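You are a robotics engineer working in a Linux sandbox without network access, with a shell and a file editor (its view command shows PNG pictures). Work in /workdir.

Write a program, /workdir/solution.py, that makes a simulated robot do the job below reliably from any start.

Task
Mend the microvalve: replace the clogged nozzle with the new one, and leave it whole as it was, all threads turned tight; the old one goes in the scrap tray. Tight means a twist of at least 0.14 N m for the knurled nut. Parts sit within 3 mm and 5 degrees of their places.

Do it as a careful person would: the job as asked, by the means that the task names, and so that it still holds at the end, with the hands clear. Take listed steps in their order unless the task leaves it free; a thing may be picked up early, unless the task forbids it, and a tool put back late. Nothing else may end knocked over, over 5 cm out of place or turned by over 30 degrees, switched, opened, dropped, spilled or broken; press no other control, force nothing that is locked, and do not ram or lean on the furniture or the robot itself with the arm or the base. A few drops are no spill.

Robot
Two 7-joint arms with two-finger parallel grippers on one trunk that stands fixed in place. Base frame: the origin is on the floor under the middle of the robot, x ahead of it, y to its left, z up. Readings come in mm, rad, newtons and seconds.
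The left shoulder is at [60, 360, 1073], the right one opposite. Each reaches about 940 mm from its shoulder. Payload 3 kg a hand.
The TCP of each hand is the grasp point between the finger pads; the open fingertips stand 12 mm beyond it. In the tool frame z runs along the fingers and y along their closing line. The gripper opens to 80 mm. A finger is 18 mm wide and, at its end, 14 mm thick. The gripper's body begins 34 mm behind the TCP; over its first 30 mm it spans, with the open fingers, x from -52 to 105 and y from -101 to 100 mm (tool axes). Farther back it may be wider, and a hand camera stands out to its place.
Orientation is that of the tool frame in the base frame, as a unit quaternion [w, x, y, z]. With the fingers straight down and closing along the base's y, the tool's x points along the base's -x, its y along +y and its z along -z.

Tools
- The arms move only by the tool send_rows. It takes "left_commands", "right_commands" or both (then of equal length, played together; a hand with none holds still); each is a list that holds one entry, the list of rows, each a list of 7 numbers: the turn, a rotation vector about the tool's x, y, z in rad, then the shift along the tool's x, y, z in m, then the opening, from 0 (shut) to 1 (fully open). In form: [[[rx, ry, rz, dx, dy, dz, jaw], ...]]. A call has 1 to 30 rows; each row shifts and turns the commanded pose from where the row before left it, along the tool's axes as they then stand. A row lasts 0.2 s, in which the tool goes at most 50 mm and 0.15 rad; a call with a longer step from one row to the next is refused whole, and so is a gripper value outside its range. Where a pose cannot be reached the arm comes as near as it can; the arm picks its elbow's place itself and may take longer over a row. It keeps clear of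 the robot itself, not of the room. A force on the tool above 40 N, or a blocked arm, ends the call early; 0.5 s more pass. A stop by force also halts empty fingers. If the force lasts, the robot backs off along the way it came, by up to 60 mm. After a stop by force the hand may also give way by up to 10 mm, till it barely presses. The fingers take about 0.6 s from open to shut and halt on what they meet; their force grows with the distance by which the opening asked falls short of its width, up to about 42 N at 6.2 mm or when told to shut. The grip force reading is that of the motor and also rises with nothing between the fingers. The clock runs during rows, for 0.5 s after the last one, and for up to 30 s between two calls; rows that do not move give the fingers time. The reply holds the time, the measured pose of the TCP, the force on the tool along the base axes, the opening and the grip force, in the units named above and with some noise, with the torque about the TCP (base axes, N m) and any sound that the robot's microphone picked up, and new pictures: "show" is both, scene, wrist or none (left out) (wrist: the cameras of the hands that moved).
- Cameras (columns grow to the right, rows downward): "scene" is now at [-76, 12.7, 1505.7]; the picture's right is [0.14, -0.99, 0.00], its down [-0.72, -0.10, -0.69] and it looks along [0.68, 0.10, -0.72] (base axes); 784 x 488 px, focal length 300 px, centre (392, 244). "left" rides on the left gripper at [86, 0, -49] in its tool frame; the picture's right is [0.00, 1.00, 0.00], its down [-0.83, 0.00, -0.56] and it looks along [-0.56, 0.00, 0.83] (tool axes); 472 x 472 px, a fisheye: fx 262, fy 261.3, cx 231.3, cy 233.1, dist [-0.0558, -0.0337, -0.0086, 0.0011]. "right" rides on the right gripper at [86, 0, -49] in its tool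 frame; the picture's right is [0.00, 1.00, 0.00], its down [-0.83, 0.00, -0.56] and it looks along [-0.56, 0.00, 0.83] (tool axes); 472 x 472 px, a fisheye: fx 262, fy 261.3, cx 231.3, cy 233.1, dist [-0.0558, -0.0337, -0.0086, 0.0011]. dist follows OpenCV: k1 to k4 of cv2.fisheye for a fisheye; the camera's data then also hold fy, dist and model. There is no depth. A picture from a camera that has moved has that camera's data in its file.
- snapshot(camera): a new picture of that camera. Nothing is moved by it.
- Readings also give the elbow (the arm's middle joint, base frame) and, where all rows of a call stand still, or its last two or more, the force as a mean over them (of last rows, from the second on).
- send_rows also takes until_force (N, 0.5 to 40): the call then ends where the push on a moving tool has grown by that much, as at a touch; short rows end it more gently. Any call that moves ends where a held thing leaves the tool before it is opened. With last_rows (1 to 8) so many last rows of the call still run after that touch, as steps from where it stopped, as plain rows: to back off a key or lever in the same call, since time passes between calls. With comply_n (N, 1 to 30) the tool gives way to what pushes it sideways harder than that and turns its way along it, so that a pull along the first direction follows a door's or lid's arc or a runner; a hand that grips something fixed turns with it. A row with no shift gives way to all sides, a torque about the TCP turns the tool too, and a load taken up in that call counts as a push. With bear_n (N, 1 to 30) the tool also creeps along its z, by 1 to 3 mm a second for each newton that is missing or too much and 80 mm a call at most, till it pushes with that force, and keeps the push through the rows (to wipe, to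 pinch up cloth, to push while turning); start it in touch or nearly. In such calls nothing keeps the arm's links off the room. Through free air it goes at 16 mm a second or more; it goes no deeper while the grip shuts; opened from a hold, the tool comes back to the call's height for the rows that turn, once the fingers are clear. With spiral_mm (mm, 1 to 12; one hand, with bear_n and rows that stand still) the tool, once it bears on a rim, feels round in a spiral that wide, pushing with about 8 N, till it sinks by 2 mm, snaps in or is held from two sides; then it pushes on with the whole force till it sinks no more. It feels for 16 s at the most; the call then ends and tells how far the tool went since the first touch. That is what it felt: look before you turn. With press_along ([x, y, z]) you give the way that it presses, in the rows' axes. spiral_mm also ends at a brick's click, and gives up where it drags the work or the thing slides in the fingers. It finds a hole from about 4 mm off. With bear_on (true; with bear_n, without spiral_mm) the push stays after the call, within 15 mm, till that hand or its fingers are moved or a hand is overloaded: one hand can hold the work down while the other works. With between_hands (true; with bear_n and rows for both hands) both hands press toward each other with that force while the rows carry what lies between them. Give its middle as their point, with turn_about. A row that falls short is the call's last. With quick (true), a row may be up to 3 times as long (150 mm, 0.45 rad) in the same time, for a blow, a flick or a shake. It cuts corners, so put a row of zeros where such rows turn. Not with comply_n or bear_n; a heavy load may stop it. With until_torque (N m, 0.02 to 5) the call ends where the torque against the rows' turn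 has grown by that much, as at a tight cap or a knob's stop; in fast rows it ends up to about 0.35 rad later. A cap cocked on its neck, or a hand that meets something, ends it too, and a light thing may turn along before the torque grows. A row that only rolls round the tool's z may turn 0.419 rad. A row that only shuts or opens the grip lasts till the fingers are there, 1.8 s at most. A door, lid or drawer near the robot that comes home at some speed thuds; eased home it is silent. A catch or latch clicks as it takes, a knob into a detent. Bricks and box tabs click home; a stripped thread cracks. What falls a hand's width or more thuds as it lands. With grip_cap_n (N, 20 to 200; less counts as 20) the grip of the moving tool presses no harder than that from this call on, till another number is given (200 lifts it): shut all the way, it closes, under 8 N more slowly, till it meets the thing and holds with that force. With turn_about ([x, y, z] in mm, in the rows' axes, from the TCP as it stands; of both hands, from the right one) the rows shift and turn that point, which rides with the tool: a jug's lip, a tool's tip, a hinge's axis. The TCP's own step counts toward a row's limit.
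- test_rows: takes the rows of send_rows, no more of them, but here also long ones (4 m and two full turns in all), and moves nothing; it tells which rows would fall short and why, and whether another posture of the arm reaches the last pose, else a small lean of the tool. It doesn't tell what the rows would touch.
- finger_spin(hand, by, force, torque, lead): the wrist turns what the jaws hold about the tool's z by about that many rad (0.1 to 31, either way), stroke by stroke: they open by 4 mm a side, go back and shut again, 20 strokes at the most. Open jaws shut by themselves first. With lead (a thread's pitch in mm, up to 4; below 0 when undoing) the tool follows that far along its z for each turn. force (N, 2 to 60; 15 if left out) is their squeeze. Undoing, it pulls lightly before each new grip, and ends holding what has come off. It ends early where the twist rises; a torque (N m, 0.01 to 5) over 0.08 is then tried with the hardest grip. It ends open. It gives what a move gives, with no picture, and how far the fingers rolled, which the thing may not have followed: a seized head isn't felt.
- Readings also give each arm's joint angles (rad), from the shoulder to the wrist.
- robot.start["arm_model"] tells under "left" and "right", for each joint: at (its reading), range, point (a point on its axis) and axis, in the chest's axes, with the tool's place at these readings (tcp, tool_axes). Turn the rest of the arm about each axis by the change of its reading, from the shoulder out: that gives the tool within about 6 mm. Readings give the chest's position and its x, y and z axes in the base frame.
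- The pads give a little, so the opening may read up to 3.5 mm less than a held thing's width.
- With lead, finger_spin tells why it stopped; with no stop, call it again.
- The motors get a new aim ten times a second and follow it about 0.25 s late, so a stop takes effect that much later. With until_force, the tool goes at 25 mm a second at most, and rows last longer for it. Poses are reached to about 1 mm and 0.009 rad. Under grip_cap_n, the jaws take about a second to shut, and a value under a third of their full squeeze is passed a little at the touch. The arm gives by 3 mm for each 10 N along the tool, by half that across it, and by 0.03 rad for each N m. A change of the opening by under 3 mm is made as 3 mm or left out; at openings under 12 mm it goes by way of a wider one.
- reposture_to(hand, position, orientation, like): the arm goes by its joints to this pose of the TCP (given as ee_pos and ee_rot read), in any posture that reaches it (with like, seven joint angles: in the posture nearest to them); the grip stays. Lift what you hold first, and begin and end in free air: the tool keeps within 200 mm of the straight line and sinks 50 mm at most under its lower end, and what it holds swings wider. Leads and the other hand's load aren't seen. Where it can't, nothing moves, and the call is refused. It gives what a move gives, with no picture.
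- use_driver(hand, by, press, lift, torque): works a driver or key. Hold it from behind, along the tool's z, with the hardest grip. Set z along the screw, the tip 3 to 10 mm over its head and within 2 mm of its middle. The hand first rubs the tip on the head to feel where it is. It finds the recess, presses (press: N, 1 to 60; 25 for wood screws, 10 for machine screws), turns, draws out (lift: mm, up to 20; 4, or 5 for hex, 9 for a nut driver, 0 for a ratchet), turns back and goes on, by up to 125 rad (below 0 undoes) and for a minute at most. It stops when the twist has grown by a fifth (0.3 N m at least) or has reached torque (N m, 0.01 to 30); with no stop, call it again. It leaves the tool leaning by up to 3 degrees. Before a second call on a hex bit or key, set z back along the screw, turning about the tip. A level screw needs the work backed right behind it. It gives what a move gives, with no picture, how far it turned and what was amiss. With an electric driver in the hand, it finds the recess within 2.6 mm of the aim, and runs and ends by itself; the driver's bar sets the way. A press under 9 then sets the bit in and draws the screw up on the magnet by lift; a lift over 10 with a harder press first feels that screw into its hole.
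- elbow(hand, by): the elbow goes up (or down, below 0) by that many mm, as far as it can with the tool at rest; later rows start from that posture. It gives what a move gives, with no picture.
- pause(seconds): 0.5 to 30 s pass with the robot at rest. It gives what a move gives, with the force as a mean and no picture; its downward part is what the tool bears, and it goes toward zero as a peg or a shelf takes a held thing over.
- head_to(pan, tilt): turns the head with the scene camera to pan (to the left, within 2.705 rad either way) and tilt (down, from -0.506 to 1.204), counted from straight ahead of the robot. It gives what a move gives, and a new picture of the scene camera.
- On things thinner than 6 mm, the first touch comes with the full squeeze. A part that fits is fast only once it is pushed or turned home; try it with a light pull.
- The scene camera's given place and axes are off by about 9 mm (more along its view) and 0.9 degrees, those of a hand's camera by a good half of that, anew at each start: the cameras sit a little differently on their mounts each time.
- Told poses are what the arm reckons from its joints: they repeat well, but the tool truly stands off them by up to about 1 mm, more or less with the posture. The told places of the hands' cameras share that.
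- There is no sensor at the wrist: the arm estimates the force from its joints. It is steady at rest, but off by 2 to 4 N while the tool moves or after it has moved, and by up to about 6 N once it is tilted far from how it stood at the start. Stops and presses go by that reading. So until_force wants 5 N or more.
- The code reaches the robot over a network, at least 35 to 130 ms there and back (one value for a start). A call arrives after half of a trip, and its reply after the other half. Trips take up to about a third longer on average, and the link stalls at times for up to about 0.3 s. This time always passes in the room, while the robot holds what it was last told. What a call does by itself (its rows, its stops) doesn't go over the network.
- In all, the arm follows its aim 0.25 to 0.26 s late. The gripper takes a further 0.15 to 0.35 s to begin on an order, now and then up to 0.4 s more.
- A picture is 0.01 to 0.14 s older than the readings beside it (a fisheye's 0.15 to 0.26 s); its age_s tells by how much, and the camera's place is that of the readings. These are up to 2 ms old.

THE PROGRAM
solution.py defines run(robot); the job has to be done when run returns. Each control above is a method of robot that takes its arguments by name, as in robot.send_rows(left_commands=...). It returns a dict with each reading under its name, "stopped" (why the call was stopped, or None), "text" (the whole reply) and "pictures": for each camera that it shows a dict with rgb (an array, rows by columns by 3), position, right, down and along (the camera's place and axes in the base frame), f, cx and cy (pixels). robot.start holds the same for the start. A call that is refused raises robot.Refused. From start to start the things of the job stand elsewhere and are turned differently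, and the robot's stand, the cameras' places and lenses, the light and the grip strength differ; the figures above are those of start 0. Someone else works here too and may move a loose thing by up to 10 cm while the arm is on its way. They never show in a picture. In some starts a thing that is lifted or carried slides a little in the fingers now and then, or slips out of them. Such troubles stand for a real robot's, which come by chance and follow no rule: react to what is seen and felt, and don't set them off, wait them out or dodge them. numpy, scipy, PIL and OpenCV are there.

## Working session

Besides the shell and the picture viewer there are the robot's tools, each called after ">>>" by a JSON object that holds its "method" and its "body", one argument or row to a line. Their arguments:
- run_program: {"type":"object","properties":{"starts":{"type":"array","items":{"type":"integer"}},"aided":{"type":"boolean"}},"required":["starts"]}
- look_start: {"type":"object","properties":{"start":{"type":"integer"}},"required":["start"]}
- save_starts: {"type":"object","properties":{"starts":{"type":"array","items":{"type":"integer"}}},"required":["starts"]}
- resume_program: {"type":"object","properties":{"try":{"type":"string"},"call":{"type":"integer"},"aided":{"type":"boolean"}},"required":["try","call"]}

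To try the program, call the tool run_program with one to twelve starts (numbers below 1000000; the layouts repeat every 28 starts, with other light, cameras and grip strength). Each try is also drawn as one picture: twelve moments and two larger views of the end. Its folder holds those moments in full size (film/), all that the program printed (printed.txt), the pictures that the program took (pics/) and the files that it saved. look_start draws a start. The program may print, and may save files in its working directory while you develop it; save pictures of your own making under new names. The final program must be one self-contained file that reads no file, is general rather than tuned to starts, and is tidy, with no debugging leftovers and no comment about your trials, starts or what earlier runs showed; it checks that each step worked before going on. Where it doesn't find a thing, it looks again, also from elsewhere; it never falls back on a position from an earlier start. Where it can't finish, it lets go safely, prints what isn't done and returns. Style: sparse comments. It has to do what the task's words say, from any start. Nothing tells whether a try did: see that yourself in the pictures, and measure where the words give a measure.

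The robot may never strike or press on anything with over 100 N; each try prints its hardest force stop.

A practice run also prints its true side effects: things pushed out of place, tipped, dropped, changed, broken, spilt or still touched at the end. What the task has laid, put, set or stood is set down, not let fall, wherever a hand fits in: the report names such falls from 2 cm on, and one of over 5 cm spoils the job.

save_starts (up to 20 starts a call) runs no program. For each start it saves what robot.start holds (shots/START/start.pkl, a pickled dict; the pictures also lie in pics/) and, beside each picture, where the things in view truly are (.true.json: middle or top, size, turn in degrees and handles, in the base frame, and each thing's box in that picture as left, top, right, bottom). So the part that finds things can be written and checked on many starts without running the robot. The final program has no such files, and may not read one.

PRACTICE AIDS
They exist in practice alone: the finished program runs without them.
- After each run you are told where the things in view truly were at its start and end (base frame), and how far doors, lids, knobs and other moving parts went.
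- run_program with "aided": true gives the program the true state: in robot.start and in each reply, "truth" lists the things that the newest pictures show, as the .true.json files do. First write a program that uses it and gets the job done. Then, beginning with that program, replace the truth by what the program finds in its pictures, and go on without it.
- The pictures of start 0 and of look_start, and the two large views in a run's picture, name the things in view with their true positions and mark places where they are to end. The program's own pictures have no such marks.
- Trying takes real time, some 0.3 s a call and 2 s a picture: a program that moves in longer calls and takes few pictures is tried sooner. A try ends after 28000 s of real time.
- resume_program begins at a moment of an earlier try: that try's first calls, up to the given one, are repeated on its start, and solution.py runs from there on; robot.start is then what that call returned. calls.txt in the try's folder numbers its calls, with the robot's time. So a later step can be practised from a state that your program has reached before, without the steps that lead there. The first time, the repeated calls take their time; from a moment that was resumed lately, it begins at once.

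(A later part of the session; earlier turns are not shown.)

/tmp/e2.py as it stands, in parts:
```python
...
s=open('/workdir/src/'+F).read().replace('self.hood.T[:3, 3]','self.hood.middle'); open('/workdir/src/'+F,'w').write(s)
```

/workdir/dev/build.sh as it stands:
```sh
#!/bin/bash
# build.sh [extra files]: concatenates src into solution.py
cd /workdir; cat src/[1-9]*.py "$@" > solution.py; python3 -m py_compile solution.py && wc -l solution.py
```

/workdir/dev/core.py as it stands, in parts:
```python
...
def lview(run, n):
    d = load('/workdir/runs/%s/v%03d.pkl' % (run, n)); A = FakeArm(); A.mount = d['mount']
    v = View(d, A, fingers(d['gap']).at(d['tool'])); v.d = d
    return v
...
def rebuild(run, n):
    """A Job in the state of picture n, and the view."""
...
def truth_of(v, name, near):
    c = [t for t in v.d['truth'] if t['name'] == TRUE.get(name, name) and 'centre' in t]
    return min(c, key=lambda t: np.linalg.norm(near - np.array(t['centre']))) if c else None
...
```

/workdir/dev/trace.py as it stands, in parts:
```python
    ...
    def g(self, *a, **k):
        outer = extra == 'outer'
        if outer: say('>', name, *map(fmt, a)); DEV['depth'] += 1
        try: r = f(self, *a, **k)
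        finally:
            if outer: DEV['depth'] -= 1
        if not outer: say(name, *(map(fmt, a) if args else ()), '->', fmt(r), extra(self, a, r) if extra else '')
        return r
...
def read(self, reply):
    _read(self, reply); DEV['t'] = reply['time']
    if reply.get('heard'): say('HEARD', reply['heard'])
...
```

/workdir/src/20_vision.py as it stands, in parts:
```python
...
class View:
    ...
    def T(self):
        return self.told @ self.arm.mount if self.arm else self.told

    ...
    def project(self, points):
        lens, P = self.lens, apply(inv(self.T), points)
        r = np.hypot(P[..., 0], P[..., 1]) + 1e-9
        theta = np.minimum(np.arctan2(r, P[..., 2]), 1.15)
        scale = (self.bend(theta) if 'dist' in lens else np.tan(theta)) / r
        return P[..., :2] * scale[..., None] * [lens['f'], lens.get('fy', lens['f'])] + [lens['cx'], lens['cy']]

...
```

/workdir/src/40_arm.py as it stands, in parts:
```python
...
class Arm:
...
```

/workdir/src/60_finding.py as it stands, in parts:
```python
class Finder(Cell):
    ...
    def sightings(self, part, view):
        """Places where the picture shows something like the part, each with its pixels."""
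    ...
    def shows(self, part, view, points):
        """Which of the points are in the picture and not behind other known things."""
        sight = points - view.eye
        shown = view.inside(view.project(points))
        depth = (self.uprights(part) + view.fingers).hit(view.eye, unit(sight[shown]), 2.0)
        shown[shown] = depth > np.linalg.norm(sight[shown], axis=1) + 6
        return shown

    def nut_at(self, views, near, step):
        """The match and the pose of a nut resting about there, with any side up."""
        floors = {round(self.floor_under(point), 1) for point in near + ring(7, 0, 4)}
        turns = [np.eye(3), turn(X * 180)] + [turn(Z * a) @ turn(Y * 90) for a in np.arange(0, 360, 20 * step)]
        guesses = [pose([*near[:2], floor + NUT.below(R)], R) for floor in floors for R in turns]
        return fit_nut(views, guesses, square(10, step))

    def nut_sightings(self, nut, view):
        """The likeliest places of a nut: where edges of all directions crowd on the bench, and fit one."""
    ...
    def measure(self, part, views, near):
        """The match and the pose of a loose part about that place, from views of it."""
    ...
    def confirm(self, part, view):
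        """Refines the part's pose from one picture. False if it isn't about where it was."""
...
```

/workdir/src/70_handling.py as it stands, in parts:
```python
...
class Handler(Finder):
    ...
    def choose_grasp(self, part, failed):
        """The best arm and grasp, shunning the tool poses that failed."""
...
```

```bash
cd /workdir && cat src/80_job.py; cat dev/trace.py dev/core.py dev/odd.sh dev/sub.py
```

```text
# ---------------------------------------------------------------- the job

SWEEP = 52.0
STROKE_LEAD = THREAD_PITCH * 2 * SWEEP / 360
RUNNING_GRIP, HARDEST_PUSH, TIGHT = 30.0, 34.0, 0.24  # N, N, N m


class Job(Handler):
    def seated_grasp(self, part, heading=None):
        """The fitting grasp of a part that sits on the valve."""
        shape, grip = part.shape, part.shape.grips[0]
        heading = self.work_heading(self.main)[0] + shape.flats if heading is None else heading
        tool = pose(part.middle + Z * shape.hold[2, 3], hand_axes(heading))
        return Grasp(tool, grip.width + 12, grip, inv(tool) @ part.T)

    def take_off(self, part):
        """Lifts a part off the valve and leaves it in the main hand, unless it slips out."""
        arm = self.use(self.main)
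        for _ in range(4):
            seat, grasp = part.T, self.seated_grasp(part)
            arm.opening = grasp.opening
            self.travel(arm, self.hover(part, grasp.tool))
            if self.take(arm, part, grasp) and self.lift(arm, part.shape.entry + 10):
                part.fitted = False
                return
            if part.lost:
                arm.jaws(grasp.opening)
                part.T = seat
                if not self.seated(part):
                    return
        raise Trouble(f'the {part.name} does not come off')

    def seated(self, part):
        """Whether the pictures show the part in its place on the valve."""
        seat = part.T = self.bench @ part.seat
        if not self.confirm(part, self.main.view()):
            self.locate(part)
        part.fitted = np.linalg.norm(part.middle - seat[:3, 3]) < 3.5 and angle_between(part.T[:3, 2], Z) < 8
        part.T, part.lost = seat if part.fitted else part.T, False
        return part.fitted

    def stroke(self, arm, point, way, cap):
        """Opens, swings back, grips and turns the nut; way 1 undoes it. Ends holding."""
        middle, wide = self.work_heading(arm)[0], NUT.grips[0].width + 7
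        start, end = middle - way * SWEEP, middle + way * SWEEP
        now = middle + wrap(bearing(-arm.aim[:3, 0]) - middle)
        back = [pose(arm.aim[:3, 3], hand_axes(h)) for h in np.linspace(now, start, 2 + int(abs(now - start) / 21.5))[1:]]
        back += [pose(point, hand_axes(start))] * 2
        forth = [pose(point, hand_axes(h)) for h in np.linspace(start, end, 6)]
        forth += [shifted(forth[-1], Z * way * STROKE_LEAD)] * 2
        done = arm.play([arm.aim] + back + forth, [wide] * (1 + len(back)) + [0.0] * len(forth), grip_cap_n=cap)
        return done and arm.holds(NUT.grips[0])

    def spin(self, arm, nut, way, height, count, cap):
        """Strokes from that height over the nut's seat. Returns the height reached, or None if the jaws find no nut."""
        misses, seat = 0, apply(self.bench, nut.seat[:3, 3])
        while count > 0 and misses < 3:
            if self.stroke(arm, nut.middle + Z * (NUT.hold[2, 3] + height), way, cap):
                across = arm.T[:3, 1] * [1, 1, 0]
                offset = nut.middle - seat + 0.5 * across * (across @ (arm.T - arm.aim)[:3, 3])
                nut.T = pose(seat + np.clip(offset, -2, 2))
                height = float(np.clip(height + way * STROKE_LEAD, 0, THREAD_LENGTH))
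                count -= 1
            else:
                misses += 1
        return height if count == 0 else None

    def reach_nut(self, arm, nut, height):
        """Brings the open jaws round a nut at that height on its stud. False if something is in their way."""
        tool = shifted(self.seated_grasp(nut).tool, Z * height)
        arm.opening = NUT.grips[0].width + 10
        self.travel(arm, shifted(tool, Z * 25))
        arm.go(shifted(tool, Z * 15), exact=True)
        if all(arm.feel(tool, force) and arm.T[2, 3] > tool[2, 3] + 3 for force in (7, 9)):
            arm.go(shifted(tool, Z * 25))
            return False
        return True

    def unscrew(self, nut, height=0.0):
        """Leaves the nut in the main hand, unless it slips out and falls off its stud."""
        arm, grip = self.use(self.main), NUT.grips[0]
        if not self.reach_nut(arm, nut, height):
            raise Trouble('the fingers do not get round a nut')
        count = int((THREAD_LENGTH - height) / STROKE_LEAD) + 2
        for _ in range(10):
            reached, count = self.spin(arm, nut, 1, height, count, 200), 2
            if reached is None:
                break
            height, tool, seat = reached, arm.aim, nut.T
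            arm.load, arm.grip, arm.hold = nut, grip, NUT.hold
            if not arm.feel(shifted(tool, Z * 5), 7) and arm.T[2, 3] > tool[2, 3] + 3.5 and self.lift(arm, 15):
                nut.fitted = False
                return
            if self.carrying(arm):
                arm.load = None
                arm.go(tool)
                continue
            nut.T = seat
            if not (self.reach_nut(arm, nut, height) and arm.grasp(grip)):
                break
            nut.fitted, nut.lost = True, False
        else:
            raise Trouble('a nut does not come off')
        self.leave_stud(arm, nut)

    def leave_stud(self, arm, nut):
        """Backs away from a stud on which the jaws found no nut."""
        arm.jaws(NUT.grips[0].width + 7)
        arm.go(shifted(arm.aim, Z * 25))
        nut.T = pose([*nut.middle[:2], self.level + NUT.top])
        nut.fitted, nut.lost = False, True

    def tighten(self, arm, nut):
        """Turns the nut on till the wrist feels the twist."""
        start = self.seated_grasp(nut, self.work_heading(arm)[0] + SWEEP - 5).tool
        for _ in range(3):
            arm.jaws(NUT.grips[0].width + 7)
            arm.go(start)
            if arm.twist(2 * SWEEP - 15, TIGHT, THREAD_PITCH):
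                return True
        return False

    def screw_on(self, nut):
        """Runs down a nut that rests on its stud, and checks its twist and its height."""
        arm, height = self.main, THREAD_LENGTH
        arm.load, nut.T = None, self.bench @ nut.seat
        for _ in range(3):
            if self.spin(arm, nut, -1, height, int(height / STROKE_LEAD) + 2, RUNNING_GRIP) is None:
                self.leave_stud(arm, nut)
                return False
            tight = self.tighten(arm, nut)
            arm.go(shifted(arm.aim, Z * 22))
            top = self.touch_top(arm, nut.middle + Z * NUT.top, self.work_heading(arm)[0])
            if top is None:
                raise Trouble('a nut is not felt on its stud')
            height = float(np.clip(top - nut.middle[2] - NUT.top, 0, THREAD_LENGTH))
            if tight and height < 1.2:
                return True
            if not self.reach_nut(arm, nut, height):
                break
        self.unscrew(nut, height)
        return False

    def fasten(self, nut):
        for _ in range(3):
            self.put_on(nut)
            if self.screw_on(nut):
                return
        raise Trouble('a nut does not run down its stud')

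    def insert(self, arm):
        """Lowers the load into its place, feeling round for it if it lands on the rim."""
        shape, tool = arm.load.shape, self.seat_pose(arm.load, arm.hold)
        home = {NUT: THREAD_LENGTH + 2.5, HOOD: 5.0}.get(shape, 2.5)
        arm.go(shifted(tool, Z * (shape.entry + 5)), exact=True)
        for force, search in ((6, False), (9, False), (6, True), (9, False), (6, True)):
            if search:
                arm.play([arm.aim] * 3, bear_n=8, spiral_mm=4)
            arm.feel(pose([*arm.aim[:2, 3], tool[2, 3] - 3], tool[:3, :3]), force)
            if not self.carrying(arm):
                return False
            if arm.T[2, 3] < tool[2, 3] + home:
                return True
        self.lift(arm, shape.entry + 10)
        return False

    def put_on(self, part):
        """Fetches a part and brings it to its place on the valve; ends holding it there."""
        for _ in range(10):
            arm = self.pick_up(part)
            if self.ready(arm) and self.travel(arm, shifted(self.seat_pose(part, arm.hold), Z * (part.shape.entry + 18))):
                self.check_hold(arm)
                if self.carrying(arm) and self.ready(arm) and self.insert(arm):
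                    part.fitted = True
                    return
            if self.carrying(arm):
                self.put_aside(arm)
        raise Trouble(f'the {part.name} does not go into its place')

    def lay_in(self, part):
        for _ in range(3):
            self.put_on(part)
            self.let_go(self.main)
            if self.seated(part):
                return
        raise Trouble(f'the {part.name} does not stay in its place')

    def press(self, arm):
        """Pushes straight down from a touch, harder step by step, till something snaps."""
        start, rest = arm.aim, arm.force
        for _ in range(12):
            push = arm.force - rest
            if 'snap' in arm.sounds or np.linalg.norm(arm.force) > HARDEST_PUSH:
                break
            if not arm.play([shifted(arm.aim, [*push[:2] / 10, -2.0 if push[2] < 25 else -1.2])] * 3):
                break
        arm.play(arm.line(arm.aim, pose([*arm.T[:2, 3], start[2, 3] - 1], start[:3, :3]), 5))

    def snap_on_hood(self):
        arm, hood = self.main, self.hood
        arm.sounds = ''
        self.put_on(hood)
        self.press(arm)
        self.let_go(arm)
        hood.T = self.bench @ hood.seat
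        middle = hood.middle + Z * HOOD.top
        for _ in range(3):
            top = self.touch_top(arm, middle, self.work_heading(arm)[0])
            if top is None or top > middle[2] + 5:
                break
            if top < middle[2] + (1.2 if 'snap' in arm.sounds else 0.6):
                return
            arm.sounds = ''
            arm.feel(shifted(arm.aim, -Z * 30))
            self.press(arm)
        raise Trouble('the hood has not snapped home')

    def in_tray(self):
        """Looks whether the clogged nozzle lies in the scrap tray."""
        if self.old.lost:
            self.locate(self.old)
        local = np.abs(apply(inv(self.tray.T), self.old.middle))
        return local[0] < 50 and local[1] < 40 and local[2] < 15

    def scrap(self):
        """Takes the clogged nozzle to the tray, by way of the bench if it has to change hands."""
        for _ in range(10):
            if not any(arm.load for arm in self.arms) and self.in_tray():
                return
            arm = self.pick_up(self.old)
            spots = [(np.hypot(x, y) / 4, apply(self.tray.T, (x, y, -7))) for x in (-25, 0, 25) for y in (-15, 0, 15)]
            tool = self.choose_placing(arm, spots)
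            if tool is None:
                self.put_aside(arm, self.arms)
            elif self.travel(arm, shifted(tool, Z * 75)):
                if self.confirm(self.tray, arm.view()):
                    self.set_down(arm, tool)
                else:
                    self.locate(self.tray)
            self.carrying(arm)
        raise Trouble('the clogged nozzle is not in the scrap tray')

    def steps(self):
        yield 'find the things', self.survey
        yield 'take the hood off', lambda: (self.take_off(self.hood), self.park(self.hood))
        for nut in self.nuts:
            yield 'take a nut off', lambda nut=nut: (self.unscrew(nut), self.park(nut))
        yield 'take the heater plate off', lambda: (self.take_off(self.plate), self.park(self.plate))
        yield 'scrap the clogged nozzle', lambda: (self.take_off(self.old), self.scrap())
        yield 'seat the new nozzle', lambda: self.lay_in(self.new)
        yield 'put the heater plate back', lambda: self.lay_in(self.plate)
        for nut in self.nuts[::-1]:
            yield 'screw a nut on tight', lambda nut=nut: self.fasten(nut)
        yield 'snap the hood on', self.snap_on_hood

    def clear_hands(self):
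        for arm in self.arms:
            try:
                if self.bench is not None and self.carrying(arm):
                    self.put_aside(arm)
                arm.jaws(max(arm.gap, 40.0))
                self.withdraw(arm)
            except (Trouble, self.robot.Refused) as trouble:
                print(f'The {arm.side} hand is not clear: {trouble}.')


def run(robot):
    job = Job(robot)
    steps = list(job.steps())
    for done, (_, step) in enumerate(steps):
        try:
            step()
        except (Trouble, robot.Refused) as trouble:
            print(f'Stopped: {trouble}. Not done:', ', '.join(name for name, _ in steps[done:]))
            break
    job.clear_hands()


# ---- development tracing
import pickle, time, traceback, functools
np.set_printoptions(precision=1, suppress=True, linewidth=200)
DEV = dict(n=0, job=None, truth={}, log=open('trace.txt', 'w'), t=0, depth=0)
def say(*a):
    print('%5.0f' % DEV['t'], ' ' * DEV['depth'], *a, file=DEV['log'], flush=True)
def fmt(v):
    J = DEV['job']
    if isinstance(v, Part): return v.name
    if isinstance(v, Arm): return v.side[0].upper()
    if isinstance(v, View): return 'v%d' % getattr(v, 'n', -1)
    if isinstance(v, Grip): return 'grip%.0f' % v.width
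    if isinstance(v, np.ndarray) and v.shape == (4, 4):
        T = inv(J.bench) @ v if J.bench is not None else v
        if T[2, 2] < -0.5: return '<%s h%.0f p%.0f>' % (T[:3, 3], bearing(-T[:3, 0]), np.degrees(np.arcsin(-T[2, 0])))
        return '<%s y%.0f t%.0f@%.0f>' % (T[:3, 3], bearing(T[:3, 0]), angle_between(T[:3, 2], Z), bearing(T[:3, 2]))
    if isinstance(v, np.ndarray) and v.shape == (3,): return str(apply(inv(J.bench), v) if J.bench is not None else v)
    if isinstance(v, Grasp): return '%s open%.0f %s hold%s' % (fmt(v.tool), v.opening, fmt(v.grip), v.hold[:3, 3])
    if isinstance(v, (list, tuple)): return '(' + ','.join(fmt(x) for x in v[:5]) + ')'
    if isinstance(v, (float, np.floating)): return '%.1f' % v
    return str(v)[:30]
TRUE = {'new nozzle': 'nozzle', 'hood': 'nozzle hood', 'nut': 'knurled nut'}
def versus(name, T):
    c = [t for t in DEV['truth'] if t['name'] == TRUE.get(name, name) and 'centre' in t]
    if T is None or not c: return ''
    t = min(c, key=lambda t: np.linalg.norm(T[:3, 3] - t['centre']))
    return ' err%s dyaw%.0f truetilt%d' % (T[:3, 3] - t['centre'], wrap(bearing(T[:3, 0]) - t['yaw'], 60), t['tilt'])
def traced(cls, name, extra=None, args=True):
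    f = getattr(cls, name)
    @functools.wraps(f)
    def g(self, *a, **k):
        outer = extra == 'outer'
        if outer: say('>', name, *map(fmt, a)); DEV['depth'] += 1
        try: r = f(self, *a, **k)
        finally:
            if outer: DEV['depth'] -= 1
        if not outer: say(name, *(map(fmt, a) if args else ()), '->', fmt(r), extra(self, a, r) if extra else '')
        return r
    setattr(cls, name, g)
def state(A): return '%s gap%.1f f%s %s %s' % (fmt(A.T), A.gap, A.force, (A.reply['stopped'] or '')[:50], A.reply.get('heard', ''))
_read = Arm.read
def read(self, reply):
    _read(self, reply); DEV['t'] = reply['time']
    if reply.get('heard'): say('HEARD', reply['heard'])
Arm.read = read
_play = Arm.play
def play(self, poses, openings=None, **k):
    r = _play(self, poses, openings, **k)
    if 'bear_n' in k: say('BEAR', state(self), [l for l in self.reply['text'].split('\n') if not l.startswith(('left_', 'right_', 'chest', 'head', 'time'))])
    elif not r and 'until_force' not in k: say('STOP', state(self))
    elif len(poses) == 3 and poses[0] is poses[2] and self.load is DEV['job'].hood: say('push', state(self))
    return r
Arm.play = play
def view(self):
    r = self.robot.snapshot(camera=self.side); DEV['truth'] = r.get('truth') or []
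    v = View(r['pictures'][self.side], self, fingers(self.gap).at(self.T)); v.n = DEV['n'] = DEV['n'] + 1; J = DEV['job']
    pickle.dump(dict(v.lens, side=self.side, tool=self.T, gap=self.gap, mount=self.mount, truth=DEV['truth'], bench=J.bench, hold=self.hold,
                     load=self.load and J.parts.index(self.load), parts=[p.T for p in J.parts], leaflet=(J.leaflet.T, J.leaflet.half)), open('v%03d.pkl' % v.n, 'wb'))
    return v
Arm.view = view
for n in 'take_off unscrew screw_on put_on scrap snap_on_hood put_aside locate calibrate clear_hands insert press'.split(): traced(Job, n, 'outer')
traced(Arm, 'feel', lambda A, a, r: state(A)); traced(Arm, 'grasp', lambda A, a, r: state(A))
traced(Job, 'stroke', lambda J, a, r: '%s gap%.1f f%s tz%.2f' % (fmt(a[0].T), a[0].gap, a[0].force, a[0].torque[2]), False)
traced(Job, 'look', lambda J, a, r: fmt(a[0].T), False)
traced(Job, 'confirm', lambda J, a, r: fmt(a[0].T) + versus(a[0].name, a[0].T))
traced(Job, 'measure', lambda J, a, r: ' m%.2f' % r[0] + versus(a[0].name, r[1]))
traced(Job, 'check_hold', lambda J, a, r: 'v%d hold %s tilt %.1f' % (DEV['n'], a[0].hold[:3, 3], np.degrees(np.arcsin(a[0].hold[0, 2]))) + (versus(a[0].load.name, a[0].T @ a[0].hold) if a[0].load else ' LOST'))
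traced(Job, 'adjust_mount', lambda J, a, r: 'mount %s %s hood %s' % (a[0].mount[:3, 3], Rotation.from_matrix(a[0].mount[:3, :3]).as_rotvec(degrees=True).round(2).tolist(), J.hood.T[:3, 3]) + versus('hood', J.hood.T), False)
traced(Job, 'measure_leaflet', lambda J, a, r: '%s %s' % ([fmt(T) for T in J.leaflet.T], J.leaflet.half))
traced(Job, 'touch_top'); traced(Job, 'darkest'); traced(Job, 'tighten'); traced(Job, 'seated'); traced(Job, 'in_tray'); traced(Job, 'choose_grasp', None, False); traced(Job, 'choose_placing', None, False); traced(Job, 'find_valve', lambda J, a, r: str(J.bench[:3, 3]) + versus('hood', J.hood.T))
_reaches = Arm.reaches
def reaches(self, stops):
    r = _reaches(self, stops)
    if not r: say('NOTE unreachable', fmt(self), fmt(stops[-1]))
    return r
Arm.reaches = reaches
_init = Job.__init__
def init(self, robot): DEV['job'] = self; _init(self, robot)
Job.__init__ = init
_run = run
def run(robot):
    t = time.time()
    try: _run(robot)
    except Exception:
        say(traceback.format_exc()); print(traceback.format_exc()[-700:])
    print('real %.0f s, %d pictures' % (time.time() - t, DEV['n']))
import glob,pickle,sys
import numpy as np
from PIL import Image
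np.set_printoptions(precision=2, suppress=True, linewidth=170)
for _f in sorted(glob.glob("/workdir/src/[1-9]*.py")): exec(compile(open(_f).read(),_f,'exec'))
def load(f): return pickle.load(open(f,'rb'))
class FakeArm:
    def __init__(s): s.mount=np.eye(4)
def draw_boxes(im,view,B,sc,col=(0,255,0),off=(0,0)):
    for T,h in zip(B.T,B.half):
        C=np.array(list(itertools.product([-1,1],repeat=3)))
        for i in range(8):
            for j in range(i):
                if abs(C[i]-C[j]).sum()==2:
                    P=apply(T,np.linspace(C[i]*h,C[j]*h,12)); px=(view.project(P)-off+.5)*sc-.5
                    cv2.polylines(im,[(px*16).astype(np.int32)],False,col,1,cv2.LINE_AA,4)
def big(view,sc,crop=None,g=.7):
    a=view.lens['rgb']
    if crop: a=a[crop[1]:crop[3],crop[0]:crop[2]]
    return cv2.resize((255*(a/255.)**g).astype(np.uint8),None,fx=sc,fy=sc,interpolation=cv2.INTER_CUBIC)
def dots(im,px,sc,col=(255,0,255),off=(0,0)):
    for p in (np.asarray(px)-off+.5)*sc-.5: cv2.circle(im,tuple((p*16).astype(int).tolist()),16,col,-1,cv2.LINE_AA,4)
def save(ims,cols,name='/workdir/a.png',flip=True):
    H=max(i.shape[0] for i in ims);W=max(i.shape[1] for i in ims)
    ims=[np.pad(i[::-1,::-1] if flip else i,((0,H-i.shape[0]),(0,W-i.shape[1]),(0,0))) for i in ims]
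    while len(ims)%cols: ims.append(np.zeros_like(ims[0]))
    Image.fromarray(np.vstack([np.hstack(ims[i:i+cols]) for i in range(0,len(ims),cols)])).save(name)
def lview(run, n):
    d = load('/workdir/runs/%s/v%03d.pkl' % (run, n)); A = FakeArm(); A.mount = d['mount']
    v = View(d, A, fingers(d['gap']).at(d['tool'])); v.d = d
    return v
def silhouette(im, v, shape, T, sc, col=(0,255,0), off=(0,0)):
    for piece in shape.pieces:
        P = apply(T, piece); from scipy.spatial import ConvexHull
        H = ConvexHull(piece); E = np.vstack([np.linspace(P[a], P[b], 12) for s in H.simplices for a, b in ((s[0],s[1]),(s[1],s[2]),(s[0],s[2]))])
        px = (v.project(E) - off + .5) * sc - .5
        cv2.polylines(im, [cv2.convexHull((px * 16).astype(np.int32))], True, col, 1, cv2.LINE_AA, 4)
import re
_start = load('/workdir/shots/0/start.pkl')
class FakeRobot:
    start = _start
    class Refused(Exception): pass
def rebuild(run, n):
    """A Job in the state of picture n, and the view."""
    v = lview(run, n); d = v.d; J = Job(FakeRobot)
    J.bench = d['bench']; J.leaflet = Boxes(*d['leaflet'])
    for p, T in zip(J.parts, d['parts']):
        p.T = T; p.fitted = p.seat is not None and T is not None and J.bench is not None and np.linalg.norm((J.bench @ p.seat - T)[:3, 3]) < 3
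    A = J.main = J.active = J.arms[d['side'] == 'right']; A.mount = d['mount']; A.T = A.aim = d['tool']; A.gap = A.opening = d['gap']; A.hold = d['hold']; A.calibrated = True
    if d['load'] is not None: A.load = J.parts[d['load']]; A.grip = A.load.shape.grips[0]; A.load.fitted = False
    v.arm = A; A.view = lambda: v
    return J, A, v
TRUE = {'new nozzle': 'nozzle', 'hood': 'nozzle hood', 'nut': 'knurled nut'}
def truth_of(v, name, near):
    c = [t for t in v.d['truth'] if t['name'] == TRUE.get(name, name) and 'centre' in t]
    return min(c, key=lambda t: np.linalg.norm(near - np.array(t['centre']))) if c else None
def cases(pattern, runs='02[1-9]_*'):
    for f in sorted(glob.glob('/workdir/runs/%s/trace.txt' % runs)):
        for m in re.finditer(pattern, open(f).read()): yield (f.split('/')[-2],) + m.groups()
#!/bin/bash
# odd.sh run start... : unusual lines of the traces
r=$1; shift
for s in "$@"; do echo "== $s"; grep -E "STOP|BEAR|LOST|(confirm|seated|tighten|grasp|stroke|measure|twist|adjust_mount|choose_placing).*-> (False|None)|> locate|NOTE" runs/${r}_start$s/trace.txt | sed -e 's/stopped in row \([0-9]*\) ([a-z]* hand): /r\1 /g' -e 's/\["[a-z]* joints allow[^"]*", //' -e 's/  */ /g' | cut -c1-${W:-170} | head -${N:-30}; done
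def sub(f,a,b):
    f='/workdir/src/'+f if '/' not in f else f
    s=open(f).read(); assert s.count(a)==1,(f,a,s.count(a)); open(f,'w').write(s.replace(a,b))
def between(f,a,b,new):
    f='/workdir/src/'+f if '/' not in f else f
    s=open(f).read(); assert s.count(a)==1,(f,a,s.count(a)); i=s.index(a); j=s.index(b,i+1) if b else len(s); open(f,'w').write(s[:i]+new+s[j:])
```

```bash
cd /workdir && cat > t.py <<'E'
exec(open('dev/core.py').read())
import time
for run, ns in (('024_start4',(8,9,10)),('024_start4',(16,17,18)),('024_start11',(25,26,27)),('024_start11',(30,31,32))):
    J,A,v = rebuild(run, ns[0]); vs=[lview(run,n) for n in ns]
    nut = min(J.nuts, key=lambda n: n.fitted)
    tr=[t for t in v.d['truth'] if t['name']=='knurled nut' and 'centre' in t]
    print(run, [(t['centre'],t['tilt']) for t in tr])
    for vv in vs:
        t=time.time(); s=J.nut_sightings(nut, vv); print('  ', [x.round(0).tolist() for x in s[:3]], '%.1fs'%(time.time()-t))
    t=time.time(); m,T=J.measure(nut, vs, J.nut_sightings(nut,vs[-1])[0]); print('  m',m, None if T is None else (T[:3,3], T[:3,2]), '%.1fs'%(time.time()-t))
    if T is not None:
        nut.T=T; print('  confirm', J.confirm(nut, vs[-1]), nut.middle)
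        Arm.reaches=lambda s,st: True
        t=time.time(); a,g=J.choose_grasp(nut,[]); print('  grasp', a.side, g.tool[:3,3], g.tool[:3,2], g.hold[:3,3], g.hold[:3,2], '%.1fs'%(time.time()-t))
J,A,v = rebuild('024_start21', 13); vs=[lview('024_start21',n) for n in (13,14,15)]
print([ [p for p,_ in J.sightings(J.old, vv)] for vv in vs], truth_of(v,'clogged nozzle',J.old.middle))
print(J.measure(J.old, vs[:2], J.old.middle))
E
python3 t.py
```

```text
024_start4 [([614.0, -102.0, 730.0], 90), ([646.0, 23.0, 812.0], 0)]
   [[614.0, -104.0, 730.0], [656.0, 9.0, 735.0], [667.0, -333.0, 730.0]] 0.4s
   [[613.0, -102.0, 730.0], [389.0, 112.0, 730.0], [464.0, 42.0, 730.0]] 0.6s
   [[609.0, -101.0, 727.0], [774.0, -92.0, 727.0]] 0.4s
  m 0 None 0.4s
024_start4 [([614.0, -102.0, 730.0], 90)]
   [[614.0, -104.0, 730.0], [657.0, 13.0, 738.0], [556.0, 65.0, 727.0]] 0.4s
   [[613.0, -102.0, 730.0], [464.0, 40.0, 730.0], [776.0, -93.0, 736.0]] 0.6s
   [[888.0, -191.0, 730.0], [732.0, -8.0, 736.0], [615.0, -103.0, 730.0]] 0.5s
  m 0 None 0.5s
024_start11 [([447.0, 52.0, 727.0], 0), ([426.0, 106.0, 727.0], 180)]
   [[426.0, 105.0, 727.0], [656.0, 20.0, 730.0], [443.0, 59.0, 727.0]] 0.4s
   [[446.0, 51.0, 727.0], [426.0, 106.0, 727.0], [621.0, 3.0, 730.0]] 0.5s
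   [[426.0, 105.0, 727.0], [446.0, 50.0, 727.0], [414.0, 172.0, 733.0]] 0.2s
  m 0.6165727877764491 (array([425.83, 104.89, 727.2 ]), array([ 0., -0., -1.])) 0.5s
  confirm True [426.58 105.64 727.2 ]
  grasp left [422.12 105.02 734.2 ] [ 0.  0. -1.] [-4.5  0.   7. ] [ 0. -0.  1.] 1.2s
024_start11 [([447.0, 52.0, 727.0], 0), ([426.0, 106.0, 727.0], 180)]
   [[444.0, 57.0, 727.0], [444.0, 58.0, 727.0], [655.0, 20.0, 730.0]] 0.6s
   [[446.0, 50.0, 727.0], [622.0, 144.0, 730.0], [620.0, 3.0, 730.0]] 0.5s
   [[446.0, 51.0, 727.0]] 0.2s
  m 0 None 0.2s
[[array([564.85,  32.77, 731.9 ])], [array([564.85,  32.29, 731.9 ])], [array([565.72,  24.67, 731.9 ])]] {'name': 'clogged nozzle', 'centre': [568.0, 29.0, 734.0], 'size': [17.0, 20.0, 29.0], 'yaw': -75.0, 'tilt': 0, 'foot_top_z': [720.0, 749.0]}
(0.8399410592092196, array([[ -0.97,  -0.25,  -0.  , 568.52],
       [  0.25,  -0.97,   0.  ,  28.38],
       [ -0.  ,   0.  ,   1.  , 734.8 ],
       [  0.  ,   0.  ,   0.  ,   1.  ]]))
```

```bash
cd /workdir && cat > t.py <<'E'
exec(open('dev/core.py').read())
import time
for run, ns,near in (('024_start4',(8,9,10),(613,-103,730)),('024_start4',(16,17,18),(613,-103,730)),('024_start11',(30,31,32),(426,105,727))):
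    J,A,v = rebuild(run, ns[0]); vs=[lview(run,n) for n in ns]; near=np.array(near,float)
    nut = min(J.nuts, key=lambda n: np.linalg.norm(n.middle-near))
    print(run, [n.middle for n in J.nuts], [J.shows(nut,vv,near[None]+Z*5)[0] for vv in vs], [vv.project(near) for vv in vs])
    m,T=J.nut_at(vs, near, .8); print(m, T[:3,3], T[:3,2])
    nut.T=T
    Arm.reaches=lambda s,st: True
    t=time.time(); a,g=J.choose_grasp(nut,[]); print('  grasp', a.side, g.tool[:3,3], g.tool[:3,2], g.hold[:3,3], g.hold[:3,2], '%.1fs'%(time.time()-t))
E
python3 t.py
```

```text
024_start4 [array([646.03, -64.93, 727.1 ]), array([645.17,  22.39, 812.1 ])] [np.False_, np.True_, np.True_] [array([254.89, 297.85]), array([238.21, 219.13]), array([243.16, 232.83])]
0.3374304128302646 [ 614.2  -102.6   730.35] [-0.72 -0.69  0.  ]
  grasp right [ 604.02 -108.84  736.54] [ 0.37  0.2  -0.91] [-8.26 -0.   10.68] [ 0.91  0.   -0.42] 1.4s
024_start4 [array([619.13, -96.88, 727.1 ]), array([645.17,  22.39, 812.1 ])] [np.True_, np.True_, np.True_] [array([239.29, 241.66]), array([235.78, 219.27]), array([242.67, 228.37])]
0.28317371510695416 [ 614.2  -102.6   730.35] [-0.72 -0.69  0.  ]
  grasp right [ 604.02 -108.84  736.54] [ 0.37  0.2  -0.91] [-8.26 -0.   10.68] [ 0.91  0.   -0.42] 2.3s
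024_start11 [array([446.84,  50.98, 727.2 ]), array([426.19, 105.28, 727.2 ])] [np.True_, np.True_, np.True_] [array([234.93, 221.11]), array([232.28, 220.85]), array([227.37, 204.45])]
0.5830188342333354 [426.4 105.4 727.2] [ 0. -0. -1.]
  grasp left [425.62 102.5  734.2 ] [ 0.  0. -1.] [3. 0. 7.] [-0.  0.  1.] 0.5s
```

```bash
cd /workdir && dev/build.sh dev/trace.py
```

```text
1784 solution.py
```

>>> {"method": "run_program", "body": {
  "starts": [4,11,21,0,3,7,8,13,15,16,17,18],
  "aided": true
}}

```text
start 4: the program ran to its end; ended at 856 s after 337 calls; force stops 0; side effects: none; picture: runs/025_start4/film.png
truly, at the start (base frame, mm): nozzle middle [504.0, 57.0, 737.0], turned -12.0 degrees; nozzle hood middle [624.0, 45.0, 802.0], turned -45.0 degrees; scrap top [689.0, -137.0, 724.0], turned -69.0 degrees; leaflet middle [854.0, 140.0, 853.0], turned -44.0 degrees; scrap tray middle [689.0, -137.0, 731.0], turned -69.0 degrees
truly, at the end (base frame, mm): nozzle middle [624.0, 45.0, 800.0], turned 14.0 degrees; nozzle hood middle [624.0, 45.0, 802.0], turned -45.0 degrees; clogged nozzle middle [691.0, -140.0, 738.0], turned -60.0 degrees; scrap top [689.0, -137.0, 724.0], turned -69.0 degrees
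truly, parts that move: door lever turns from 0 (shut) to 40 (open) degrees: -0 at the start, -0 to -0 on the way, -0 at the end
real 722 s, 29 pictures

start 11: the program ran to its end; ended at 938 s after 359 calls; force stops 0; side effects: none; picture: runs/025_start11/film.png
truly, at the start (base frame, mm): nozzle middle [614.0, 147.0, 734.0], turned -167.0 degrees; nozzle hood middle [660.0, 80.0, 802.0], turned -45.0 degrees; scrap top [654.0, -65.0, 724.0], turned -23.0 degrees; scrap tray middle [654.0, -65.0, 731.0], turned -23.0 degrees; leaflet middle [873.0, 215.0, 853.0], turned -48.0 degrees
truly, at the end (base frame, mm): heater plate middle [660.0, 81.0, 800.0], turned -46.0 degrees; nozzle hood middle [660.0, 80.0, 802.0], turned -45.0 degrees; knurled nut middle [639.0, 101.0, 812.0], turned -159.0 degrees; clogged nozzle middle [656.0, -65.0, 738.0], turned -75.0 degrees; scrap top [654.0, -65.0, 724.0], turned -23.0 degrees
real 744 s, 29 pictures

start 21: the program ran to its end; ended at 565 s after 303 calls; force stops 0; side effects: none; picture: runs/025_start21/film.png
truly, at the start (base frame, mm): nozzle middle [679.0, 73.0, 730.0], turned -119.0 degrees; nozzle hood middle [766.0, 45.0, 802.0], turned -45.0 degrees; scrap top [830.0, -150.0, 724.0], turned -29.0 degrees; scrap tray middle [830.0, -150.0, 731.0], turned -29.0 degrees
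truly, at the end (base frame, mm): nozzle middle [679.0, 73.0, 730.0], turned -119.0 degrees; heater plate middle [441.0, 100.0, 724.0], turned -60.0 degrees; nozzle hood middle [653.0, -83.0, 744.0], turned -60.0 degrees; knurled nut middle [583.0, -13.0, 727.0], turned 67.0 degrees; knurled nut middle [527.0, 44.0, 727.0], turned 87.0 degrees; clogged nozzle middle [568.0, 30.0, 734.0], turned -75.0 degrees; scrap top [830.0, -150.0, 724.0], turned -29.0 degrees
Stopped: the clogged nozzle is not in the scrap tray. Not done: scrap the clogged nozzle, seat the new nozzle, put the heater plate back, screw a nut on tight, screw a nut on tight, snap the hood on
real 447 s, 31 pictures

start 0: the program ran to its end; ended at 786 s after 318 calls; force stops 0; side effects: none; picture: runs/025_start0/film.png
truly, at the start (base frame, mm): nozzle middle [753.0, 30.0, 734.0], turned -81.0 degrees; nozzle hood middle [624.0, 186.0, 802.0], turned -45.0 degrees; scrap top [639.0, 12.0, 724.0], turned 57.0 degrees; scrap tray middle [639.0, 12.0, 731.0], turned 57.0 degrees
truly, at the end (base frame, mm): heater plate middle [624.0, 187.0, 800.0], turned -46.0 degrees; nozzle hood middle [624.0, 186.0, 802.0], turned -44.0 degrees; knurled nut middle [603.0, 207.0, 812.0], turned 160.0 degrees; clogged nozzle middle [641.0, 10.0, 738.0], turned -60.0 degrees; scrap top [639.0, 12.0, 724.0], turned 57.0 degrees
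real 645 s, 29 pictures

start 3: the program ran to its end; ended at 827 s after 346 calls; force stops 0; side effects: none; picture: runs/025_start3/film.png
truly, at the start (base frame, mm): nozzle middle [812.0, 137.0, 734.0], turned -149.0 degrees; nozzle hood middle [660.0, 151.0, 802.0], turned -45.0 degrees; scrap top [644.0, -12.0, 724.0], turned 12.0 degrees; scrap tray middle [644.0, -12.0, 731.0], turned 12.0 degrees; leaflet middle [800.0, 370.0, 853.0], turned -55.0 degrees
truly, at the end (base frame, mm): heater plate middle [660.0, 151.0, 800.0], turned -45.0 degrees; nozzle hood middle [660.0, 151.0, 802.0], turned -45.0 degrees; knurled nut middle [639.0, 172.0, 812.0], turned 151.0 degrees; clogged nozzle middle [645.0, -12.0, 738.0], turned -60.0 degrees; scrap top [644.0, -12.0, 724.0], turned 12.0 degrees
real 683 s, 32 pictures

start 7: the program ran to its end; ended at 838 s after 335 calls; force stops 0; side effects: none; picture: runs/025_start7/film.png
truly, at the start (base frame, mm): nozzle middle [872.0, -193.0, 734.0], turned -121.0 degrees; nozzle hood middle [660.0, 9.0, 802.0], turned -45.0 degrees; scrap top [753.0, -179.0, 724.0], turned -32.0 degrees; leaflet middle [807.0, 242.0, 853.0], turned -61.0 degrees
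truly, at the end (base frame, mm): nozzle middle [660.0, 9.0, 800.0], turned -46.0 degrees; nozzle hood middle [660.0, 9.0, 802.0], turned -45.0 degrees; clogged nozzle middle [755.0, -180.0, 738.0], turned -60.0 degrees; scrap top [753.0, -179.0, 724.0], turned -32.0 degrees
truly, parts that move: door lever turns from 0 (shut) to 40 (open) degrees: -0 at the start, -0 to -0 on the way, -0 at the end
real 693 s, 29 pictures

start 8: the program ran to its end; ended at 890 s after 334 calls; force stops 1, the hardest at 40 N; side effects: none; picture: runs/025_start8/film.png
truly, at the start (base frame, mm): nozzle middle [480.0, -137.0, 734.0], turned -73.0 degrees; nozzle hood middle [523.0, 140.0, 802.0], turned -90.0 degrees; scrap top [388.0, -61.0, 724.0], turned 168.0 degrees; scrap tray middle [388.0, -61.0, 731.0], turned 168.0 degrees; leaflet middle [775.0, 112.0, 853.0], turned -96.0 degrees
truly, at the end (base frame, mm): heater plate middle [524.0, 141.0, 800.0], turned -90.0 degrees; nozzle hood middle [523.0, 140.0, 802.0], turned -90.0 degrees; knurled nut middle [523.0, 170.0, 812.0], turned 61.0 degrees; clogged nozzle middle [388.0, -61.0, 738.0], turned -120.0 degrees; scrap top [388.0, -61.0, 724.0], turned 168.0 degrees
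real 715 s, 26 pictures

start 13: the program ran to its end; ended at 431 s after 188 calls; force stops 0; side effects: none; picture: runs/025_start13/film.png
truly, at the start (base frame, mm): nozzle middle [731.0, -88.0, 734.0], turned 126.0 degrees; nozzle hood middle [660.0, 9.0, 802.0], turned -45.0 degrees; scrap top [609.0, -156.0, 724.0], turned -30.0 degrees; scrap tray middle [609.0, -156.0, 731.0], turned -30.0 degrees; leaflet middle [796.0, 195.0, 853.0], turned -45.0 degrees
truly, at the end (base frame, mm): nozzle middle [659.0, 9.0, 800.0], turned 135.0 degrees; heater plate middle [359.0, 87.0, 724.0], turned -30.0 degrees; nozzle hood middle [744.0, -260.0, 744.0], turned -75.0 degrees; knurled nut middle [545.0, -34.0, 727.0], turned 60.0 degrees; knurled nut middle [476.0, -48.0, 727.0], turned 86.0 degrees; clogged nozzle middle [610.0, -157.0, 738.0], turned -60.0 degrees; scrap top [609.0, -156.0, 724.0], turned -30.0 degrees
truly, parts that move: door lever turns from 0 (shut) to 40 (open) degrees: -0 at the start, -0 to -0 on the way, -0 at the end
Stopped: no hand can take hold of the heater plate where it lies. Not done: put the heater plate back, screw a nut on tight, screw a nut on tight, snap the hood on
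real 358 s, 21 pictures

start 15: the program ran to its end; ended at 832 s after 334 calls; force stops 0; side effects: none; picture: runs/025_start15/film.png
truly, at the start (base frame, mm): nozzle middle [550.0, -124.0, 734.0], turned 62.0 degrees; nozzle hood middle [660.0, 9.0, 802.0], turned -45.0 degrees; scrap top [692.0, -149.0, 724.0], turned -13.0 degrees; scrap tray middle [692.0, -149.0, 731.0], turned -13.0 degrees; leaflet middle [862.0, 130.0, 853.0], turned -55.0 degrees
truly, at the end (base frame, mm): nozzle middle [660.0, 9.0, 800.0], turned 135.0 degrees; nozzle hood middle [660.0, 9.0, 802.0], turned -45.0 degrees; clogged nozzle middle [694.0, -149.0, 738.0], turned -60.0 degrees; scrap top [692.0, -149.0, 724.0], turned -13.0 degrees
truly, parts that move: door lever turns from 0 (shut) to 40 (open) degrees: -0 at the start, -0 to -0 on the way, -0 at the end
real 669 s, 26 pictures

start 16: the program ran to its end; ended at 798 s after 318 calls; force stops 0; side effects: none; picture: runs/025_start16/film.png
truly, at the start (base frame, mm): nozzle middle [746.0, 12.0, 740.0], turned 171.0 degrees; nozzle hood middle [589.0, 80.0, 802.0], turned -45.0 degrees; scrap top [560.0, -80.0, 724.0], turned -29.0 degrees; leaflet middle [712.0, 311.0, 853.0], turned -48.0 degrees; scrap tray middle [560.0, -80.0, 731.0], turned -29.0 degrees
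truly, at the end (base frame, mm): heater plate middle [590.0, 81.0, 800.0], turned -45.0 degrees; nozzle hood middle [589.0, 80.0, 802.0], turned -45.0 degrees; knurled nut middle [568.0, 101.0, 812.0], turned -123.0 degrees; clogged nozzle middle [562.0, -81.0, 738.0], turned -60.0 degrees; scrap top [560.0, -80.0, 724.0], turned -29.0 degrees
real 667 s, 26 pictures

start 17: the program ran to its end; ended at 854 s after 341 calls; force stops 1, the hardest at 40 N; side effects: none; picture: runs/025_start17/film.png
truly, at the start (base frame, mm): nozzle middle [397.0, 42.0, 734.0], turned 84.0 degrees; nozzle hood middle [473.0, 90.0, 802.0], turned -90.0 degrees; scrap top [385.0, -96.0, 724.0], turned -68.0 degrees; leaflet middle [725.0, -15.0, 853.0], turned -103.0 degrees; scrap tray middle [385.0, -96.0, 731.0], turned -68.0 degrees
truly, at the end (base frame, mm): heater plate middle [474.0, 90.0, 800.0], turned -90.0 degrees; nozzle hood middle [473.0, 90.0, 802.0], turned -90.0 degrees; knurled nut middle [473.0, 120.0, 812.0], turned 100.0 degrees; clogged nozzle middle [386.0, -96.0, 738.0], turned -105.0 degrees; scrap top [385.0, -96.0, 724.0], turned -68.0 degrees
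real 696 s, 26 pictures

start 18: the program ran to its end; ended at 885 s after 393 calls; force stops 0; side effects: none; picture: runs/025_start18/film.png
truly, at the start (base frame, mm): nozzle middle [745.0, 165.0, 734.0], turned -9.0 degrees; nozzle hood middle [660.0, 80.0, 802.0], turned -45.0 degrees; scrap top [703.0, -68.0, 724.0], turned -158.0 degrees; scrap tray middle [703.0, -68.0, 731.0], turned -158.0 degrees; leaflet middle [853.0, 280.0, 853.0], turned -36.0 degrees
truly, at the end (base frame, mm): heater plate middle [660.0, 81.0, 800.0], turned -46.0 degrees; nozzle hood middle [660.0, 80.0, 802.0], turned -45.0 degrees; knurled nut middle [639.0, 101.0, 812.0], turned 174.0 degrees; clogged nozzle middle [706.0, -69.0, 738.0], turned -60.0 degrees; scrap top [703.0, -68.0, 724.0], turned -158.0 degrees
real 708 s, 38 pictures
```

```bash
cd /workdir; N=14 dev/odd.sh 025 4 11 0 3 7 8 15 16 17 18
```

```text
== 4
 364 > locate new nozzle
 406 > locate new nozzle
== 11
 376 > locate new nozzle
 419 > locate new nozzle
 660 tighten L nut -> False 
== 0
 360 > locate new nozzle
 726 confirm hood v25 -> False <[ -9.1 -150.2 23. ] y-15 t0@105> err[ 80.3 -42.4 -1.2] dyaw-3 truetilt0
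 726 > locate hood
== 3
 362 > locate new nozzle
 397 > locate new nozzle
 430 confirm heater plate v21 -> False <[-231. -189.9 4.5] y-15 t0@48> err[ 46.1 -49.1 0.7] dyaw4 truetilt0
 430 > locate heater plate
== 7
 365 > locate new nozzle
 397 > locate new nozzle
== 8
 372 > locate new nozzle
 784 tighten L nut -> False 
== 15
 366 > locate new nozzle
== 16
 353 > locate new nozzle
== 17
 353 > locate new nozzle
 591 BEAR <[-30.7 -0.2 106. ] h0 p0> gap19.8 f[0.5 0.8 2. ] r3 it sank and bears ag 'the left tool went since the first touch: [-0.1, 0.0, -0.1]', 'r3 it sank and bears a
 756 tighten L nut -> False 
== 18
 356 > locate new nozzle
 380 STOP <[ 1. 120.8 132.1] h126 p-0> gap0.0 f[-1.4 -0.8 0.5] r3 the held thing left 
 380 > locate new nozzle
 403 > locate new nozzle
 404 STOP <[ 10.9 125.9 49.8] h-122 p-10> gap0.0 f[-0.4 0.2 0.5] r1 the held thing left 
 439 > locate new nozzle
 470 > locate new nozzle
```

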